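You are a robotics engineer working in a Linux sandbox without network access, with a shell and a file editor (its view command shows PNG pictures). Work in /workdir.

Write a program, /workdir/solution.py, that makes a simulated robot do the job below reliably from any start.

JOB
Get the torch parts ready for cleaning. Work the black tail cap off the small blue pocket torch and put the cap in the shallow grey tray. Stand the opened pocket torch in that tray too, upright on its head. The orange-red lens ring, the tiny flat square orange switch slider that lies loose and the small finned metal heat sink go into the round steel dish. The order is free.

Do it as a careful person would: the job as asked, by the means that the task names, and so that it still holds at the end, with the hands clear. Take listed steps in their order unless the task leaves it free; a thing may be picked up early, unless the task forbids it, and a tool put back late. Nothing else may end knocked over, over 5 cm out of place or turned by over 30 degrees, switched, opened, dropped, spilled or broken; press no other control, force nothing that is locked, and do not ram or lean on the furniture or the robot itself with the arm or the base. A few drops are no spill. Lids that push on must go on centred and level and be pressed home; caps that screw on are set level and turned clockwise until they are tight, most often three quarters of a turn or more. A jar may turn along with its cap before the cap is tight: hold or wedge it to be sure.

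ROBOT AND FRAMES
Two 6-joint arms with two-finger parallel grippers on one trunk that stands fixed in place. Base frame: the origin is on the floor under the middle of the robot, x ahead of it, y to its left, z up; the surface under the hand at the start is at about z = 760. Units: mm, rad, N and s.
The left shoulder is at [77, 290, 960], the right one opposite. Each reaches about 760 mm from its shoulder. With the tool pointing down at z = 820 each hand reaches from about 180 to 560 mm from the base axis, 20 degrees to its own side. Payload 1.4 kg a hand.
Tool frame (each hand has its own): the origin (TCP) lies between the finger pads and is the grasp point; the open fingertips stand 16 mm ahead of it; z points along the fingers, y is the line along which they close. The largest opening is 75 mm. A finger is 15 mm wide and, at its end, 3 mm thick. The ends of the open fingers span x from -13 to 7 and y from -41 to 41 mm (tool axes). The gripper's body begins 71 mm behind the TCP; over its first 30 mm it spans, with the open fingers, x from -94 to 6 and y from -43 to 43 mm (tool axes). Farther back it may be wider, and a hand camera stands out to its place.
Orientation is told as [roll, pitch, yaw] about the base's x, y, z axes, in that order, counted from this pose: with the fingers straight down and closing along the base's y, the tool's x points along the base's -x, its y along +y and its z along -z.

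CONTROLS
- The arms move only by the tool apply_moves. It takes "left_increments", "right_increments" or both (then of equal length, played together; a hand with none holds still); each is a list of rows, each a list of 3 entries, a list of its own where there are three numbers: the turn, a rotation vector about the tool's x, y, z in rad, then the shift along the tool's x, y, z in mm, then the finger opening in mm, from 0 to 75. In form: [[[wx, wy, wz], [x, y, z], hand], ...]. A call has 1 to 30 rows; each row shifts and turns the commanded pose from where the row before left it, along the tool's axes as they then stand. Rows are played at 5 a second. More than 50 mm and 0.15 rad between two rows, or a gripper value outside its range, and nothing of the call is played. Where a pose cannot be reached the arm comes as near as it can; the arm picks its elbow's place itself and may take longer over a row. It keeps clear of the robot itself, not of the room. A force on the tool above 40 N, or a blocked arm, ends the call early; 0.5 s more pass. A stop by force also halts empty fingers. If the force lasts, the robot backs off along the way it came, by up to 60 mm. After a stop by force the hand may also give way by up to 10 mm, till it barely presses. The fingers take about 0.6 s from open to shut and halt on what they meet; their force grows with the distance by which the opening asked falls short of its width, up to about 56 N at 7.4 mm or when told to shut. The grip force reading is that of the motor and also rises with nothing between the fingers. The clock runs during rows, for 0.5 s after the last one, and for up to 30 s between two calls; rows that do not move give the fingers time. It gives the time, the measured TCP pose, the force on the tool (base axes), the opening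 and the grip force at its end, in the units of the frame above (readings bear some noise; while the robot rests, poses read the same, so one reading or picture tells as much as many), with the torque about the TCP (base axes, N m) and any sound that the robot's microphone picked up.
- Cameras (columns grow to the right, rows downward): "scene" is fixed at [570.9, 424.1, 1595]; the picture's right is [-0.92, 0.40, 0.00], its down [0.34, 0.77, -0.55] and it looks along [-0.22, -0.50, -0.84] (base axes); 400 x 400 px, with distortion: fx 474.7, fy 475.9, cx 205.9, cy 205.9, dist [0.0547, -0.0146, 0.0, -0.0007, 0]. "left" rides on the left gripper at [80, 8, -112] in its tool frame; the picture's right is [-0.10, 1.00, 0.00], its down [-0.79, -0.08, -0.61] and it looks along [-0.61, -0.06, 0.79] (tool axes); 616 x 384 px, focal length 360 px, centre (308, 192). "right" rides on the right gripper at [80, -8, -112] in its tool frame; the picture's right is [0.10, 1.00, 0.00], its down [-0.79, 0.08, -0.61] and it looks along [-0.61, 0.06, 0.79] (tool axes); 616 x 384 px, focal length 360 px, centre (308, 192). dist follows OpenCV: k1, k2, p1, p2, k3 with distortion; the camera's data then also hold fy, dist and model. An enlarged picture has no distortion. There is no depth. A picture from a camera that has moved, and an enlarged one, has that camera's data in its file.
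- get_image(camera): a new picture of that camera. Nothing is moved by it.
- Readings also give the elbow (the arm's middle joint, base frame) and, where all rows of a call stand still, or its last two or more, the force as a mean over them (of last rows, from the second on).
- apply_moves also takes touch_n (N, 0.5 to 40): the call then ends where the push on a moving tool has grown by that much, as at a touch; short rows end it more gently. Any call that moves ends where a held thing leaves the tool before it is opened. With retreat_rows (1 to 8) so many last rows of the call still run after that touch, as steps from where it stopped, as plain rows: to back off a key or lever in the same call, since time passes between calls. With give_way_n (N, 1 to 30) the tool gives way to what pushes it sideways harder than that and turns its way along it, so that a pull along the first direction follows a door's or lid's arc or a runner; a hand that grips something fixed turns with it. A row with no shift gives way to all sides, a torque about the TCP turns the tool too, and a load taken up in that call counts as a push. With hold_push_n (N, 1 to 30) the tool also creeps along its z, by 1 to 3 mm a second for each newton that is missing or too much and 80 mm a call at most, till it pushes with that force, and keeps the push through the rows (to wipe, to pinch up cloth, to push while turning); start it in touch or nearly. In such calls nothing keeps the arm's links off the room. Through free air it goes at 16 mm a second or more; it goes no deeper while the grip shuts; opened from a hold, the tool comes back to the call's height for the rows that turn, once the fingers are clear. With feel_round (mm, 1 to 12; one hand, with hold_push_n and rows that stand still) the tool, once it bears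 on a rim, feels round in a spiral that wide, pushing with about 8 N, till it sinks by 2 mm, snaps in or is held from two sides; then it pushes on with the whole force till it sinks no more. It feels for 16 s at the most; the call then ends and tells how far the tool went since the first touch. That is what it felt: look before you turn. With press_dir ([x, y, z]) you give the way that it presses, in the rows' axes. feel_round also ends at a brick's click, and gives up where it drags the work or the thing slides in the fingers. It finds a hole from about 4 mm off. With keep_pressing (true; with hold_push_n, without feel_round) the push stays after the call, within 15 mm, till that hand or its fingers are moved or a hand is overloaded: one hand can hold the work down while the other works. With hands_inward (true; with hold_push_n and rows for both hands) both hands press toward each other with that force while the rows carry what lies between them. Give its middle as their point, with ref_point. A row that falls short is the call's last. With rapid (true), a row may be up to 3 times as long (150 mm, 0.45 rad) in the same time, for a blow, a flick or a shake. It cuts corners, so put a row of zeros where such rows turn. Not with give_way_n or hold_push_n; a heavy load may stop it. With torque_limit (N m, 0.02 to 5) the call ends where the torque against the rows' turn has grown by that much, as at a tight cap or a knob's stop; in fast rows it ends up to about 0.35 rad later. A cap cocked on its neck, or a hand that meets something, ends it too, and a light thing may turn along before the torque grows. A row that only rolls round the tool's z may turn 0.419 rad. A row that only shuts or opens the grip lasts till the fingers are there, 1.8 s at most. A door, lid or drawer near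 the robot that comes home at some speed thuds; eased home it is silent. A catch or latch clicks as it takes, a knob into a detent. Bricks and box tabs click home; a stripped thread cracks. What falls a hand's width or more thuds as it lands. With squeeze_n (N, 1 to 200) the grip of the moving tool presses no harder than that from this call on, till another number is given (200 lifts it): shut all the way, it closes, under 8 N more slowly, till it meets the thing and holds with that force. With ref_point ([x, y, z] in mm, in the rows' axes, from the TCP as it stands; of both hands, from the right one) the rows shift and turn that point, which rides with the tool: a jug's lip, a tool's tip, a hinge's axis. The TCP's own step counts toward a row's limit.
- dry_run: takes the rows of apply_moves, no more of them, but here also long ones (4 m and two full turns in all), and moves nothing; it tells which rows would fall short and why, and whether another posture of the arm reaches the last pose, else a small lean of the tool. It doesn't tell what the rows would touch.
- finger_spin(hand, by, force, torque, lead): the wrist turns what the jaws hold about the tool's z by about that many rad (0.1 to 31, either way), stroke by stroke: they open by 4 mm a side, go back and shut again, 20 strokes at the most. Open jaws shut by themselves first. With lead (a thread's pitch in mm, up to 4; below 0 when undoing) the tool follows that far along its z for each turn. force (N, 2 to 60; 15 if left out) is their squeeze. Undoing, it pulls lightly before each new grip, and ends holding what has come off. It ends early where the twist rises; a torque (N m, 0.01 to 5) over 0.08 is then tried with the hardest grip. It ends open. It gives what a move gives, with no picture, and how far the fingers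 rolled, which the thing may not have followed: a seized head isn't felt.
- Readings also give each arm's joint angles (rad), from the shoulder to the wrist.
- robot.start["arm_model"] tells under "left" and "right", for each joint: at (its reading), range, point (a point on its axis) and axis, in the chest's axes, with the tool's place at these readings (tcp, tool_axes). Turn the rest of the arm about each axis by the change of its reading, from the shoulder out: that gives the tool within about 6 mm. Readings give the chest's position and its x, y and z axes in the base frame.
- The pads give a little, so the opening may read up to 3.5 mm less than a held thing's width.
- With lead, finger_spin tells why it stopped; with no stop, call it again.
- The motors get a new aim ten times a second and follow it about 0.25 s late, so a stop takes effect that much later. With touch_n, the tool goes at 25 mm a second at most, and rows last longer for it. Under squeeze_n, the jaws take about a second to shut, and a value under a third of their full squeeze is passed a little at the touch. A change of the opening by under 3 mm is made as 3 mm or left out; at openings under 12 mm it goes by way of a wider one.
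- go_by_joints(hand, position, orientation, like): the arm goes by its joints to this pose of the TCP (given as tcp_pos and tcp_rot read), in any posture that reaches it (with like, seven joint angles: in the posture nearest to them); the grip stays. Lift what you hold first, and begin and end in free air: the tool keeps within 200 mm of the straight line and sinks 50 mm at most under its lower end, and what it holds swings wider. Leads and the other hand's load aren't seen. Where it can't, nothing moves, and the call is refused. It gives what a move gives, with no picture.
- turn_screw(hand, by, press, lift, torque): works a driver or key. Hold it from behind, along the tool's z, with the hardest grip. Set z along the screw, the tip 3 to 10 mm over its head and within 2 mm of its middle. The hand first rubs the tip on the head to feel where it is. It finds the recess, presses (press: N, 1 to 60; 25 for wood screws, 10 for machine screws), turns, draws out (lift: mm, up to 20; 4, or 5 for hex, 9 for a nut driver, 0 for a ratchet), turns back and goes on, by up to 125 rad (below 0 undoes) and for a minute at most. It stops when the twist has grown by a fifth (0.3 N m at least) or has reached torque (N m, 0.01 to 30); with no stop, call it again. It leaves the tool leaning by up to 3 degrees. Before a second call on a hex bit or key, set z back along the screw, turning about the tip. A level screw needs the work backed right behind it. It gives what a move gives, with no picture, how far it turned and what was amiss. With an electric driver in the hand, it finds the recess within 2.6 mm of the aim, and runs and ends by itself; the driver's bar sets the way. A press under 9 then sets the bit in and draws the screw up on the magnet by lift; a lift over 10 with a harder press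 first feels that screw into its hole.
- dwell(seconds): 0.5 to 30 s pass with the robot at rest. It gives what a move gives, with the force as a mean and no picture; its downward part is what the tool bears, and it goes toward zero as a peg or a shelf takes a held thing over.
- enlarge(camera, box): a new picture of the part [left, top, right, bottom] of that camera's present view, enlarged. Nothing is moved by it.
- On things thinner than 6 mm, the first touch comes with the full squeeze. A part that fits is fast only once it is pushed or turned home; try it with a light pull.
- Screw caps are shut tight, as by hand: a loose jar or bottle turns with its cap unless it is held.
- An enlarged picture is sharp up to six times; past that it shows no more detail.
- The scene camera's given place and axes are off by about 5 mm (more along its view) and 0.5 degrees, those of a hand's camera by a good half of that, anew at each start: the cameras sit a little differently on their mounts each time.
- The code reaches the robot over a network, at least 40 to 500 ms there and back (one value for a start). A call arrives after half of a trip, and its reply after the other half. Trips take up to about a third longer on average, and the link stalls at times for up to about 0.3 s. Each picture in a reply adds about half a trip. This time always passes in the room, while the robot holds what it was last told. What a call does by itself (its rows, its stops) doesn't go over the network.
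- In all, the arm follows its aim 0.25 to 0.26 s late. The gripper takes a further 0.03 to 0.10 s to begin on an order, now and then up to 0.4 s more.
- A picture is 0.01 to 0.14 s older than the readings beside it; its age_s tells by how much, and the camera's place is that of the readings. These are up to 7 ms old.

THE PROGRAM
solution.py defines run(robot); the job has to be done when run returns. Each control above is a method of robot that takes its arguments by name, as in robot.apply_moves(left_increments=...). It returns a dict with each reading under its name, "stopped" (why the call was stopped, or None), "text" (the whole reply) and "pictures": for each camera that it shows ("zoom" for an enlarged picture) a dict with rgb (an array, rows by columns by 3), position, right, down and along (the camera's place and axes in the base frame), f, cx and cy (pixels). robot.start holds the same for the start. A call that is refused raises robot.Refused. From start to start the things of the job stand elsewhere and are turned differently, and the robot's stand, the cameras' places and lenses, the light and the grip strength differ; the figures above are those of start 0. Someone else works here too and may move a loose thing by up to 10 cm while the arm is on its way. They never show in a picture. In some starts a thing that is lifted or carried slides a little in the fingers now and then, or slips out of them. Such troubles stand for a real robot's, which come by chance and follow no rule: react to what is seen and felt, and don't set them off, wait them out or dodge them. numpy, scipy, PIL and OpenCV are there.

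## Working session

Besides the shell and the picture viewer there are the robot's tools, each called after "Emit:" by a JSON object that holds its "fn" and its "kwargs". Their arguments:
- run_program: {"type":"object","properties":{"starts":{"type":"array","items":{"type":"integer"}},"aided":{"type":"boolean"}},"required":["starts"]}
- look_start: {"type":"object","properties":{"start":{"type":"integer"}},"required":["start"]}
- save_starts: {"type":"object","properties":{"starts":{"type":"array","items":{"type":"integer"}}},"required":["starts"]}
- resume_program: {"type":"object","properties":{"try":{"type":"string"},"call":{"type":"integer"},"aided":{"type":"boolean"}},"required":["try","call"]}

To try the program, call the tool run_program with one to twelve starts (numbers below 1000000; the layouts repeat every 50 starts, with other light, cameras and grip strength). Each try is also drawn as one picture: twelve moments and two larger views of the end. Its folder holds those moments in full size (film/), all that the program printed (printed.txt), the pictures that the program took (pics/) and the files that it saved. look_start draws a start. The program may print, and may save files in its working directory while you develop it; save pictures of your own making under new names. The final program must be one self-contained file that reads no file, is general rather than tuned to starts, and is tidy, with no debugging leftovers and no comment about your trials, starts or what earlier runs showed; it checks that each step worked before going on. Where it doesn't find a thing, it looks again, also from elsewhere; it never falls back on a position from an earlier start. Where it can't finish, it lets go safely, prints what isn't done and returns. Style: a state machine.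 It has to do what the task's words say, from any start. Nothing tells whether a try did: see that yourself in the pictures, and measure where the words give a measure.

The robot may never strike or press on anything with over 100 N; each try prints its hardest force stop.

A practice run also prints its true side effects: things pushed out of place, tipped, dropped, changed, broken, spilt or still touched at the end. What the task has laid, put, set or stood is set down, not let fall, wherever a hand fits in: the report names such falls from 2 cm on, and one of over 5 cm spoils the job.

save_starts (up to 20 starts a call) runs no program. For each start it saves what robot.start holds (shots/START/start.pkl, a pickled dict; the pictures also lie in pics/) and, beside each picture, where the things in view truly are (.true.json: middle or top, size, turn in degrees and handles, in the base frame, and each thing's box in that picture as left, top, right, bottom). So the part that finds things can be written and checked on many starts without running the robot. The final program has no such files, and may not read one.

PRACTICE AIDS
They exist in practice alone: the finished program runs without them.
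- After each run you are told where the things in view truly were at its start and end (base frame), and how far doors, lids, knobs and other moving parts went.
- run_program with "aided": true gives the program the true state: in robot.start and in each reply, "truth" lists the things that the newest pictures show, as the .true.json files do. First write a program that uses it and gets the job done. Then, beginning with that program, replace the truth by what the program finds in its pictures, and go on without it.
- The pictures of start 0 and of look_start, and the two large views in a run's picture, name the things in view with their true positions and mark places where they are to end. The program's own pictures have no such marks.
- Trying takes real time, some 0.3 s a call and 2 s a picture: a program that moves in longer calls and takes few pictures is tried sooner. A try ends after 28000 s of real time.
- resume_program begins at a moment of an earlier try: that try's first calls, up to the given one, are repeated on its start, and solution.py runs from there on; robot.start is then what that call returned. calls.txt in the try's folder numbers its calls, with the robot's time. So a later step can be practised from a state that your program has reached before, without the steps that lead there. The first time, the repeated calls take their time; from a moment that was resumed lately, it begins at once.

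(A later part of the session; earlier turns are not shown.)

View /tmp/m.png

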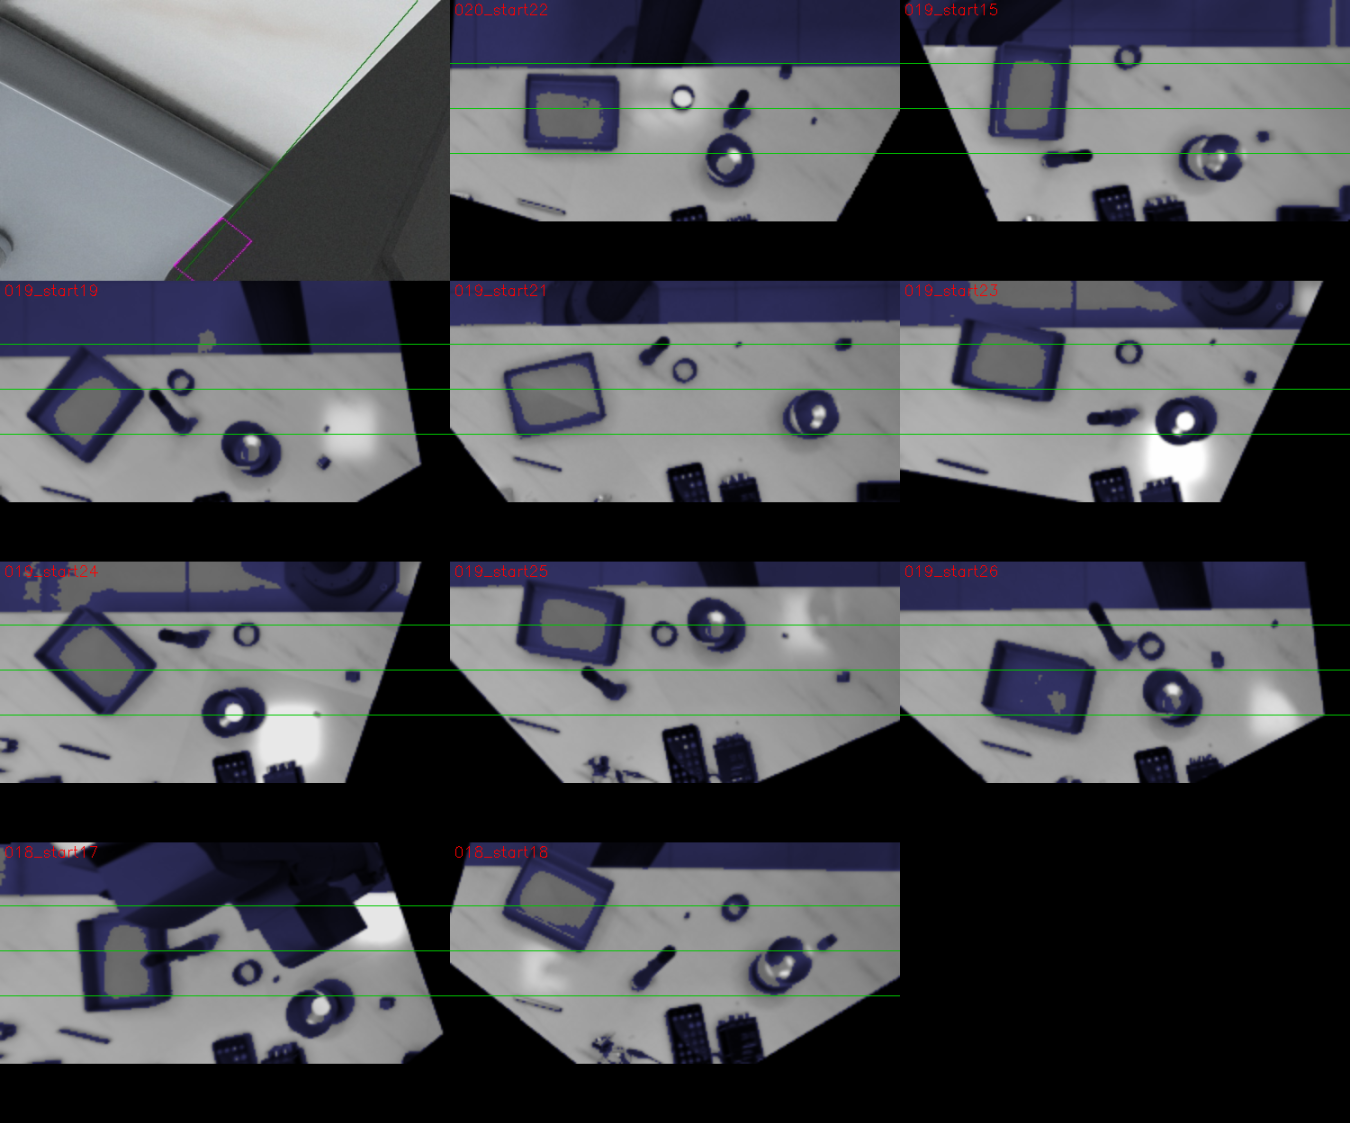

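```bash
cd /workdir/dev; wc -l p*.py dbg.py e30.py; cat p5_job.py
```

```text
  103 p0_head.py
  576 p1_view.py
  284 p2_hand.py
  111 p3_scene.py
  135 p4_plan.py
  542 p5_job.py
    6 path.py
   63 dbg.py
   26 e30.py
 1846 total
# ---------------------------------------------------------------- the job

NAMES = {CAPPED_TORCH: "the pocket torch", OPEN_TORCH: "the opened pocket torch", CAP: "the tail cap",
         SLIDER: "the switch slider", HEAT_SINK: "the heat sink", RING: "the lens ring",
         DISH: "the steel dish", TRAY: "the tray"}
PARTS = (SLIDER, HEAT_SINK, RING)
GOALS = {CAP: TRAY, CAPPED_TORCH: TRAY, OPEN_TORCH: TRAY, SLIDER: DISH, HEAT_SINK: DISH, RING: DISH}
SQUEEZE = {CAP: 45.0, CAPPED_TORCH: 200.0, OPEN_TORCH: 200.0, SLIDER: 20.0, HEAT_SINK: 30.0, RING: 20.0}
MOST_EFFORT = 12

# Places of the left hand (the right one's are mirrored): out of the fixed camera's way, the same with a load
# and therefore over the table, and to look from (with the tool's azimuth).
PARKING = np.array([[230.0, 400.0, 980.0], [260.0, 190.0, 1000.0]])
WAITING = np.array([[420.0, 420.0, 910.0], [420.0, 170.0, 910.0]])
LOOKOUTS = [([300.0, 130.0, 1000.0], 0), ([300.0, 320.0, 1000.0], 0), ([460.0, 330.0, 950.0], -60),
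            ([400.0, 120.0, 930.0], -20)]

# The torch is opened in the air, tilted, with the left hand on its head and the right hand on its tail.
MEETING, MEETING_AZIMUTH, MEETING_TILT = np.array([460.0, -30.0, 850.0]), deg(60), deg(40)
MEETING_AXIS = -tool_axes(MEETING_AZIMUTH, MEETING_TILT)[:, 2]
HEAD_GRIP_AXES = turn(MEETING_AXIS * deg(30)) @ (tool_axes(MEETING_AZIMUTH, MEETING_TILT)[:, ::-1] * [1, -1, 1])
ASIDE = np.array([0.0, 100.0, 10.0])
STROKE, MOST_STROKES, TEST_PULL = (deg(90), deg(-45)), 10, 16.0
IN_HAND = [10, 10, 10, 0.2, 0.2, 0.2]


class Job:
    """A state machine: each state is a method that does one step, checks it and returns the next state.

    A state whose check fails raises Trouble, which leads to the state `recover`.
    """

    def __init__(self, robot):
        self.rig = Rig(robot)
        self.troubles = Trouble, robot.Refused, np.linalg.LinAlgError, cv2.error, ValueError
        self.left, self.right = self.hands = Hand(self.rig, "left"), Hand(self.rig, "right")
        self.overview = Overview(self.rig)
        self.torch = self.thing = CAPPED_TORCH  # the torch as it is now, and the thing that is being dealt with
        self.hand = self.right                  # the hand that deals with it
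        self.seen = {}                          # thing: (form, fit), for those that rest
        self.placed = set()                     # things that were seen in their vessel from close by
        self.effort = Counter()                 # tries and setbacks, by thing
        self.tried = defaultdict(list)          # the ways that were taken, by thing
        self.tail = None                        # the torch in the left hand, as the right hand's camera sees it
        self.strokes = 0

    def run(self):
        state = self.prepare
        while state:
            try:
                state = state()
            except self.troubles as trouble:
                print(f"{state.__name__}: {trouble}")
                self.effort[self.thing] += 1
                state = self.recover if self.effort[self.thing] < 2 * MOST_EFFORT else self.finish

    # ------------------------------------------------------------ looking

    def prepare(self):
        for hand in self.hands:
            if not hand.calibrate_camera():
                hand.grip(Hand.OPEN - 25)
                hand.calibrate_camera()
        return self.survey

    def survey(self):
        """Finds what is not in a hand with the fixed camera, a second time with the arms elsewhere if need be."""
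        loads = [hand.load for hand in self.hands]
        self.seen = {}
        for choice in (0, 1):
            for hand in self.hands:
                self.park(hand, choice)
            view = self.overview.look()
            for thing in (TRAY, DISH, self.torch, RING, HEAT_SINK, CAP, SLIDER):
                if thing not in loads and not (thing is CAP and self.torch.capped):
                    self.find(thing, self.overview, view, 0.3)
            if all(thing in self.seen or thing in loads for thing in (TRAY, DISH, *self.open_tasks())):
                break
        return self.choose

    def search(self):
        """Looks with the hands' cameras for the thing in question or its vessel."""
        vessel = GOALS[self.thing]
        sought = self.thing if vessel in self.seen else vessel
        if sought in PARTS and self.look_into_dish(self.left):
            return self.choose
        for hand in (self.left, self.right) if vessel is DISH else (self.right, self.left):
            for place, azimuth in [] if hand.load else LOOKOUTS:
                hand.asked_opening = Hand.OPEN
                hand.fly(place * hand.mirror, tool_axes(deg(azimuth) * hand.mirror[1]))
                if self.find(sought, hand, hand.look(), 6.0):
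                    self.park(hand)
                    return self.choose
            self.park(hand)
        self.effort[self.thing] += MOST_EFFORT // 3
        raise Trouble(f"{NAMES[sought]} is not to be seen")

    def find(self, thing, camera, view, height_doubt):
        """Notes where a thing rests, and hides it in the view. Returns whether it was found."""
        hidden_in_dish = thing in PARTS and thing in self.placed
        found = self.seen.get(thing) or find_thing(camera, view, [thing] if hidden_in_dish else FORMS[thing],
                                                   height_doubt)
        if found is None:
            return False
        cap_is_off = CAP in self.placed or any(hand.load is CAP for hand in self.hands)
        if thing is self.torch and camera is self.overview and not cap_is_off:
            index = FORMS[thing].index(found[0])
            self.seen.pop(thing, None)
            thing = self.torch = CAPPED_TORCH if has_cap(view, *found) else OPEN_TORCH
            found = FORMS[thing][index], found[1]
        self.seen[thing] = found
        if not isinstance(thing, Vessel):
            view.hide(*found)
        return True

    def look_into_dish(self, hand):
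        """Checks from above whether the part in question lies in the dish."""
        dish = self.where(DISH)
        hand.asked_opening = Hand.OPEN
        hand.fly(*viewing_pose(hand, dish.p, hand.azimuth(dish.p), 5))
        dish = self.sight(hand, DISH, dish, 45)
        if shows_in_dish(hand.look(dish.p + DISH.middle, DISH.radius), self.thing, dish):
            self.placed.add(self.thing)
        return self.thing in self.placed

    @staticmethod
    def glimpse(hand, form, guess, within, height_doubt=6.0):
        """A resting thing as the hand's camera sees it, or None."""
        view = hand.look(guess.place(form.middle), max(form.radius, form.top / 2) + within + 10)
        if hand.load:
            view.hide(hand.load, hand.carried)
        fit = locate(view, form, guess, within, height_doubt, known=True)
        return fit if fit and flat_distance(fit.p, guess.p) < 1.5 * within + 5 else None

    def sight(self, hand, form, guess, within):
        fit = self.glimpse(hand, form, guess, within)
        if fit is None:
            raise Trouble(f"{NAMES[form.thing]} is not where it was")
        return fit

    def sight_held(self, hand, guess):
        """The torch in either hand as this hand's camera sees it."""
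        for radius in (90, 200):
            view = hand.look(guess.place(self.torch.middle), radius)
            fit = find_coloured(view, self.torch, guess, IN_HAND, 45, on_table=False)
            if fit:
                return fit
        raise Trouble(f"{NAMES[self.torch]} is not to be seen in the hand")

    # ------------------------------------------------------------ deciding

    def where(self, thing):
        if thing not in self.seen:
            raise Trouble(f"{NAMES[thing]} is not to be seen")
        return self.seen[thing][1]

    def others(self, *but):
        return [found for thing, found in self.seen.items() if thing not in but]

    def pick_way(self, ways, obstacles):
        """The best of the ways, or None. One that is like an earlier try with this thing costs more."""
        for way in ways:
            way.cost += 30 * sum(way.is_like(earlier) for earlier in self.tried[self.thing] if earlier)
        self.tried[self.thing].append(best_way(ways, obstacles))
        return self.tried[self.thing][-1]

    def is_done(self, thing):
        if thing not in self.seen or GOALS[thing] not in self.seen:
            return thing in self.placed
        (form, fit), vessel = self.seen[thing], GOALS[thing]
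        return vessel.holds(self.where(vessel).local(fit.p)) > 6 and (form is OPEN_TORCH or thing is not self.torch)

    def open_tasks(self):
        things = (CAPPED_TORCH, *PARTS) if self.torch.capped else (CAP, OPEN_TORCH, *PARTS)
        return [thing for thing in things if not self.is_done(thing)]

    def choose(self):
        """Goes on with what a hand holds, or else turns to the next thing."""
        for self.hand in (self.right, self.left):
            if self.hand.load:
                self.thing = self.hand.load
                return self.next_with_load()
        tasks = [thing for thing in self.open_tasks() if self.effort[thing] < MOST_EFFORT]
        if not tasks:
            return self.finish
        self.thing = min(tasks, key=lambda thing: self.effort[thing] // 4)
        self.placed.discard(self.thing)
        return self.take if self.thing in self.seen and GOALS[self.thing] in self.seen else self.search

    def next_with_load(self):
        hand = self.hand
        if self.effort[self.thing] >= MOST_EFFORT:
            return self.lay_aside
        if GOALS[self.thing] not in self.seen:
            return self.search
        if self.thing is not self.torch:
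            return self.put
        if hand is self.left and np.linalg.norm(hand.held.p - HEAD_PAD) < 25 and hand.held.axis[0] < -0.8:
            return self.face_cap if self.torch.capped else self.take_barrel
        if hand is self.right and hand.held.axis[2] < -0.5 and hand.held.axis[0] < 0.3:
            return self.hand_over if self.torch.capped else self.put
        return self.lay_aside

    # ------------------------------------------------------------ taking

    def take(self):
        """Picks up the thing in question from where it rests."""
        self.effort[self.thing] += 1
        form, fit = self.seen[self.thing]
        hands = self.hands if self.thing in PARTS else self.hands[::-1]
        way = self.pick_way(ways_to_take(hands, form, fit), self.others(self.thing))
        if way is None:
            raise Trouble(f"{NAMES[self.thing]} is out of reach")
        self.hand = hand = way.hand
        self.park(self.other(hand))
        hand.asked_opening = way.opening
        p, R = way.pose()
        hand.fly(drawn_back(p, R, max(CRUISE, p[2] + 70)), R)
        fit = (self.reach_for_tail if isinstance(form, Torch) else self.reach_down)(way, form, fit)
        hand.grasp(self.thing, fit.carrying(form.posture), way.grip.width, SQUEEZE[self.thing], way.lean)
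        del self.seen[self.thing]
        p, R = hand.pose
        hand.move(p + UP * 40 - R[:, 2] * (0 if hand.reaches(p + UP * 40, R, 30) else 25), R)
        hand.check_load()
        return self.choose

    def reach_for_tail(self, way, torch, fit):
        """Brings the open fingers round the standing torch's upper end, looking on the way."""
        hand = way.hand
        for step, back in enumerate((35, 0, 0, 0, 0)):
            fit = self.sight(hand, torch, fit, 20 if step else 50)
            if step > 1 and np.linalg.norm(fit.place(way.grip.anchor) - hand.p - hand.R @ TAIL_PAD) < 3:
                break
            R = swing(UP, fit.axis) @ way.pose()[1]
            hand.move(fit.p - R @ way.point - R[:, 2] * back, R, 5.0 if back else 2.0)
        return fit

    def reach_down(self, way, form, fit):
        """Stands the open fingers on the table beside a low thing. Returns how it will lie between them."""
        hand, grip = way.hand, way.grip

        def aim():
            way.spot = fit.place(grip.anchor)
            if not form.round:
                way.azimuth += wrapped(fit.yaw + grip.twist - way.azimuth, np.pi)
            return way.pose()

        fit = self.sight(hand, form, fit, 50)
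        p, R = aim()
        hand.move(drawn_back(p, R, p[2] + form.top + 25), R)
        fit = self.sight(hand, form, fit, 20)
        for tries_left in (3, 2, 1, 0):
            p, R = aim()
            hand.move(p + UP * 12, R, 2.5)
            if not hand.touch_down(12):
                raise Trouble("the table was not felt")
            table = (hand.p + hand.R @ TOE)[2]
            fit = Fit(np.r_[fit.p[:2], table], fit.R)
            fit = self.glimpse(hand, form, fit, 15, 0.5 if form.top < 25 else 6.0) or fit
            miss = (aim()[0] - hand.p) * [1, 1, 0]
            print("miss", miss, table - TABLE, np.degrees(wrapped(way.azimuth - heading(-hand.R[:, 0]))))
            if not tries_left or (abs(miss @ level(way.azimuth)) < 3.5 and np.linalg.norm(miss) < 5):
                break
            hand.move(hand.p + UP * 14, hand.R, 6.0)
        R = turn(-UP * grip.skew) @ fit.R
        return Fit(fit.place(grip.anchor) - R @ grip.anchor, R)

    # ------------------------------------------------------------ opening the torch

    def hand_over(self):
        """The left hand takes the torch, by its head, from the right one."""
        giver, taker = self.right, self.left
        self.present(giver, tool_axes(MEETING_AZIMUTH, MEETING_TILT + giver.load_lean))
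        giver.note_load(self.sight_held(giver, giver.carried))
        torch, R = giver.carried, HEAD_GRIP_AXES
        taker.asked_opening = Hand.OPEN
        taker.fly(torch.place(UP * HEAD_GRIP) - R @ HEAD_PAD - R[:, 2] * 75, R)
        torch = self.close_in(taker, torch, HEAD_GRIP, HEAD_PAD, lambda fit: swing(R[:, 0], -fit.axis) @ R, (40, 0))
        taker.grasp(self.torch, torch, 35, SQUEEZE[self.torch], 0.0)
        giver.release(Hand.OPEN)
        giver.move(giver.p - giver.R[:, 2] * 65, giver.R)
        taker.check_load()
        return self.choose

    @staticmethod
    def present(hand, R):
        """Holds the torch at the meeting place, with the tool turned about like this."""
        R = swing(R @ hand.held.axis, MEETING_AXIS) @ R
        p = MEETING - R @ hand.held.p
        if np.linalg.norm(hand.p - p) > 35 or np.linalg.norm(turn_vector(hand.R.T @ R)) > 0.3:
            hand.fly(p, R)
        hand.check_load()

    def face_torch(self, lean):
        """Brings the right hand before the tail of the torch in the left hand. Returns the tool's axes there."""
        self.right.rise()
        self.present(self.left, HEAD_GRIP_AXES)
        self.tail, R = self.left.carried, tool_axes(MEETING_AZIMUTH, MEETING_TILT + lean)
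        self.right.asked_opening = 60.0
        self.right.fly(self.tail.place(UP * (self.torch.top - 8)) - R @ TAIL_PAD - R[:, 2] * 65, R)
        return R

    def close_in(self, hand, torch, height, pad, axes, distances):
        """Brings the tool's pad point to a height on the axis of the torch in the other hand, looking on the way."""
        for step in range(len(distances) + 3):
            torch = self.sight_held(hand, torch)
            target, R = torch.place(UP * height), axes(torch)
            if step >= len(distances) and np.linalg.norm(target - hand.p - hand.R @ pad) < 2.7:
                break
            back = distances[min(step, len(distances) - 1)]
            hand.move(target - R @ pad - R[:, 2] * back, R, 5.0 if back else 1.8)
        return torch

    @staticmethod
    def twist_pose(torch, roll, back=0.0):
        """The right tool on the torch's axis with its fingertips round the cap."""
        R = swing(MEETING_AXIS, torch.axis) @ tool_axes(MEETING_AZIMUTH, MEETING_TILT, roll)
        return torch.place(UP * (TWIST_GRIP + back)) - R @ TWIST_PAD, R

    def roll_round(self, start, end):
        rolls = np.linspace(start, end, int(abs(end - start) / 0.13) + 2)[1:]
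        self.right.run([self.twist_pose(self.tail, roll) for roll in rolls])

    def face_cap(self):
        self.face_torch(deg(30))
        self.tail = self.sight_held(self.right, self.tail)
        self.right.travel(*self.twist_pose(self.tail, STROKE[0], 30))
        self.strokes = 0
        return self.twist_cap

    def twist_cap(self):
        """Grips the cap and turns it anticlockwise by one stroke."""
        hand = self.right
        self.left.check_load()
        self.tail = self.close_in(hand, self.tail, TWIST_GRIP, TWIST_PAD,
                                  lambda fit: self.twist_pose(fit, STROKE[0])[1], (0,) if self.strokes else (15, 0))
        hand.grasp(CAP, self.tail.carrying(Fit(UP * Torch.BARREL_END)), 24.7, SQUEEZE[CAP], deg(10))
        self.strokes += 1
        self.roll_round(*STROKE)
        return self.pull_cap

    def pull_cap(self):
        """Tries with a light pull whether the cap is off, and else lets go of it for another stroke."""
        hand, axis = self.right, self.tail.axis
        apart = (hand.p - self.left.p) @ axis
        hand.move(hand.p + axis * TEST_PULL, hand.R)
        hand.check_load()
        self.left.check_load()
        print("gain", round((hand.p - self.left.p) @ axis - apart, 1), hand.opening)
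        if (hand.p - self.left.p) @ axis - apart > 0.55 * TEST_PULL:
            self.torch = self.left.load = OPEN_TORCH
            hand.move(hand.p + axis * 35, hand.R)
            self.sight_held(hand, self.tail)
            return self.choose
        hand.move(hand.p - axis * TEST_PULL, hand.R)
        hand.release(60.0)
        if self.strokes >= MOST_STROKES:
            raise Trouble("the cap does not come off")
        self.roll_round(*STROKE[::-1])
        return self.twist_cap

    def take_barrel(self):
        """The right hand takes the opened torch from the left one, at a lean with which it can stand it in the tray."""
        hand, giver = self.right, self.left
        way = best_way([Way(hand, spot, hand.azimuth(spot) + deg(side), deg(lean),
                            tail_grip_point(BARREL_GRIP, deg(lean)), 60, cost + abs(lean - 28) + abs(side) / 3)
                        for (spot, cost), lean, side in product(self.tray_spots(), range(25, 46, 5), (-30, 0, 30))],
                       self.others())
        if way is None:
            raise Trouble("the tray is out of reach")
        R = self.face_torch(way.lean)
        torch = self.close_in(hand, self.tail, BARREL_GRIP, TAIL_PAD,
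                              lambda fit: swing(MEETING_AXIS, fit.axis) @ R, (30, 0))
        hand.grasp(self.torch, torch, 24, SQUEEZE[self.torch], way.lean)
        giver.release(Hand.OPEN)
        giver.move(giver.p - giver.R[:, 2] * 75, giver.R)
        self.park(giver)
        hand.check_load()
        return self.choose

    # ------------------------------------------------------------ setting down

    def tray_spots(self):
        """Free spots on the tray's floor, with their costs: best toward its ends."""
        tray = self.where(TRAY)
        spots = [(tray.place([x, y, TRAY.floor]), 0.1 * (45 - abs(x) + abs(y)))
                 for x in (-45, -20, 0, 20, 45) for y in (-20, 0, 20)]
        return [(spot, cost + sum(max(65 - flat_distance(spot, fit.p), 0) for _, fit in self.others(TRAY)))
                for spot, cost in spots]

    def way_into_vessel(self):
        hand, thing = self.hand, self.thing
        if thing is self.torch:
            lean = np.degrees(hand.load_lean)
            return self.pick_way(ways_to_put(hand, self.tray_spots(), [lean], lean, 36), self.others())
        if thing is CAP:
            return self.pick_way(ways_to_put(hand, self.tray_spots(), range(10, 46, 5), 10, 20), self.others())
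        floor = self.where(DISH).p + UP * (DISH.floor + 1)
        best = {SLIDER: 8, HEAT_SINK: -8, RING: 4}[thing]
        spots = [(floor + level(hand.azimuth(floor)) * ahead, abs(ahead - best)) for ahead in range(-8, 9, 4)]
        return self.pick_way(ways_to_put(hand, spots, range(15, 51, 5), 20, 9), self.others(*PARTS))

    def put(self):
        """Sets the load down in its vessel and looks whether it is there."""
        hand, thing, vessel = self.hand, self.thing, GOALS[self.thing]
        way = self.way_into_vessel()
        if way is None:
            return self.hand_over if thing is self.torch else self.lay_aside
        if hand is self.right and self.left.load and flat_distance(self.left.p, MEETING) < 60:
            self.left.move(self.left.p + ASIDE, self.left.R)
        spot = self.where(vessel).local(way.spot)
        fit = self.hover_over(way, vessel, spot)
        load = self.set_down(way, fit.place(spot), vessel.top + 20)
        if vessel is DISH:
            if not self.look_into_dish(hand):
                raise Trouble(f"{NAMES[thing]} is not to be seen in the dish")
        else:
            self.sight(hand, thing, load, 25)
            self.placed.add(thing)
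            self.seen[thing] = thing, Fit(way.spot)
        return self.choose if self.other(hand).load else self.survey

    def hover_over(self, way, vessel, spot):
        """Brings the load over a spot of its vessel, which is looked at from afar and from close by."""
        hand, fit = way.hand, self.where(vessel)
        hand.fly(*viewing_pose(hand, fit.p, way.azimuth, 55 if vessel is TRAY else 0))
        hand.check_load()
        far = self.glimpse(hand, vessel, fit, 50)
        hand.travel(*self.resting_pose(way, (far or fit).place(spot) + UP * (vessel.top + (20 if far else 32))), 8.0)
        near = self.glimpse(hand, vessel, far or fit, 25 if far else 45)
        fit = (near or far) if vessel is DISH else (far or near)
        if fit is None:
            raise Trouble(f"{NAMES[vessel]} is not where it was")
        if flat_distance(hand.carried.place(hand.load.middle), fit.place(spot)) > 12:
            hand.move(*self.resting_pose(way, fit.place(spot) + UP * (vessel.top + 20)))
        return fit

    def resting_pose(self, way, spot):
        """The tool's pose at which its load rests on the spot. A torch that is to stand is looked at and set upright."""
        hand, R = way.hand, way.pose()[1]
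        if hand.load is self.torch and (R @ hand.held.axis)[2] > 0.7:
            hand.note_load(self.sight_held(hand, hand.carried))
            R = swing(R @ hand.held.axis, UP) @ R
        return spot - R @ hand.resting_point(R), R

    def set_down(self, way, spot, lift):
        """Lowers the load until it rests, lets go and lifts the hand. Returns where the load was left."""
        hand = way.hand
        p, R = self.resting_pose(way, spot)
        hand.move(p + UP * 22, R, 4.0)
        if not hand.touch_down(22):
            raise Trouble(f"nothing was felt under {NAMES[hand.load]}")
        hand.check_load()
        left_at = hand.p + hand.R @ hand.resting_point(hand.R)
        print("miss down", left_at - spot, np.degrees(hand.carried.axis))
        hand.release(way.opening)
        hand.move(hand.p + UP * lift, R)
        return Fit(left_at)

    def lay_aside(self):
        """Sets the load down on a free spot that both hands reach; a lying torch with its head toward the left arm."""
        hand = self.hand
        spots = [np.array([x, y, TABLE]) for x in range(420, 511, 30) for y in range(-240, 241, 30)]
        spots = [(spot, max(flat_distance(spot, h.chain.base) for h in self.hands) / 5) for spot in spots
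                 if DISH not in self.seen or flat_distance(spot, self.where(DISH).p) > DISH.radius]
        lean = np.degrees(hand.load_lean)
        ways = ways_to_put(hand, spots, [lean], lean, 25, range(-90, 91, 30))
        for way in ways if hand.load is self.torch else ():
            tail = way.pose()[1] @ hand.held.axis
            if tail[2] < 0.7:
                way.cost += 60 * max(angle_between(tail, level(self.left.azimuth(way.spot))) - deg(40), 0) ** 2
        way = best_way(ways, self.others())
        if way is None:
            raise Trouble(f"there is no room for {NAMES[self.thing]}")
        self.park(self.other(hand))
        hand.fly(*self.resting_pose(way, way.spot + UP * 70))
        self.set_down(way, way.spot, 50)
        return self.survey

    # ------------------------------------------------------------ setbacks and the end

    def other(self, hand):
        return self.left if hand is self.right else self.right

    @staticmethod
    def park(hand, choice=0):
        place = (WAITING if hand.load else PARKING)[choice] * hand.mirror
        if np.linalg.norm(hand.p - place) > 25:
            hand.fly(place, tool_axes(hand.azimuth(place), hand.load_lean if hand.load else 0.0))

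    def recover(self):
        """Works out what the hands still hold, and draws the empty ones back."""
        on_cap = self.right.load is CAP and self.torch.capped
        for hand in self.hands:
            if not hand.holds():
                hand.load = None
        if on_cap and self.left.load and self.right.load:
            return self.pull_cap if self.effort[self.thing] < MOST_EFFORT else self.finish
        if on_cap and self.right.load:
            self.sort_out_cap()
        elif on_cap and self.left.load:
            self.torch = self.left.load = OPEN_TORCH
        if self.left.load is self.right.load:
            self.right.load = None
        for hand in self.hands:
            if not hand.load and np.linalg.norm(hand.p - PARKING[0] * hand.mirror) > 25:
                hand.release(hand.opening + 20)
                hand.move(hand.p - hand.R[:, 2] * 50, hand.R)
        return self.survey

    def sort_out_cap(self):
        """The left hand has lost the torch while the right one had the cap: sees whether the torch hangs on it."""
        hand = self.right
        try:
            hand.note_load(self.sight_held(hand, hand.carried.carrying(Fit(-UP * Torch.BARREL_END))))
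            hand.load, hand.load_lean = CAPPED_TORCH, 0.0
        except Trouble:
            self.torch = OPEN_TORCH

    def finish(self):
        """Lets go of whatever is still held, clears the hands away and tells what is not done."""
        if self.left.load and self.right.load is CAP and self.torch.capped:
            self.right.load = None
        for hand in (self.right, self.left):
            try:
                if hand.holds():
                    self.park(hand, 1)
                    hand.touch_down(hand.carried.place(hand.load.hull)[:, 2].min() - TABLE)
                hand.release(Hand.OPEN)
                self.park(hand)
            except self.troubles as trouble:
                print(f"finish: {trouble}")
        for thing in self.open_tasks():
            if thing is CAPPED_TORCH:
                print("not done: the pocket torch is not opened, and it and its cap are not in the tray")
            else:
                print(f"not done: {NAMES[thing]} is not in {NAMES[GOALS[thing]]}, or was not seen there")
        return None


def run(robot):
    Job(robot).run()
```

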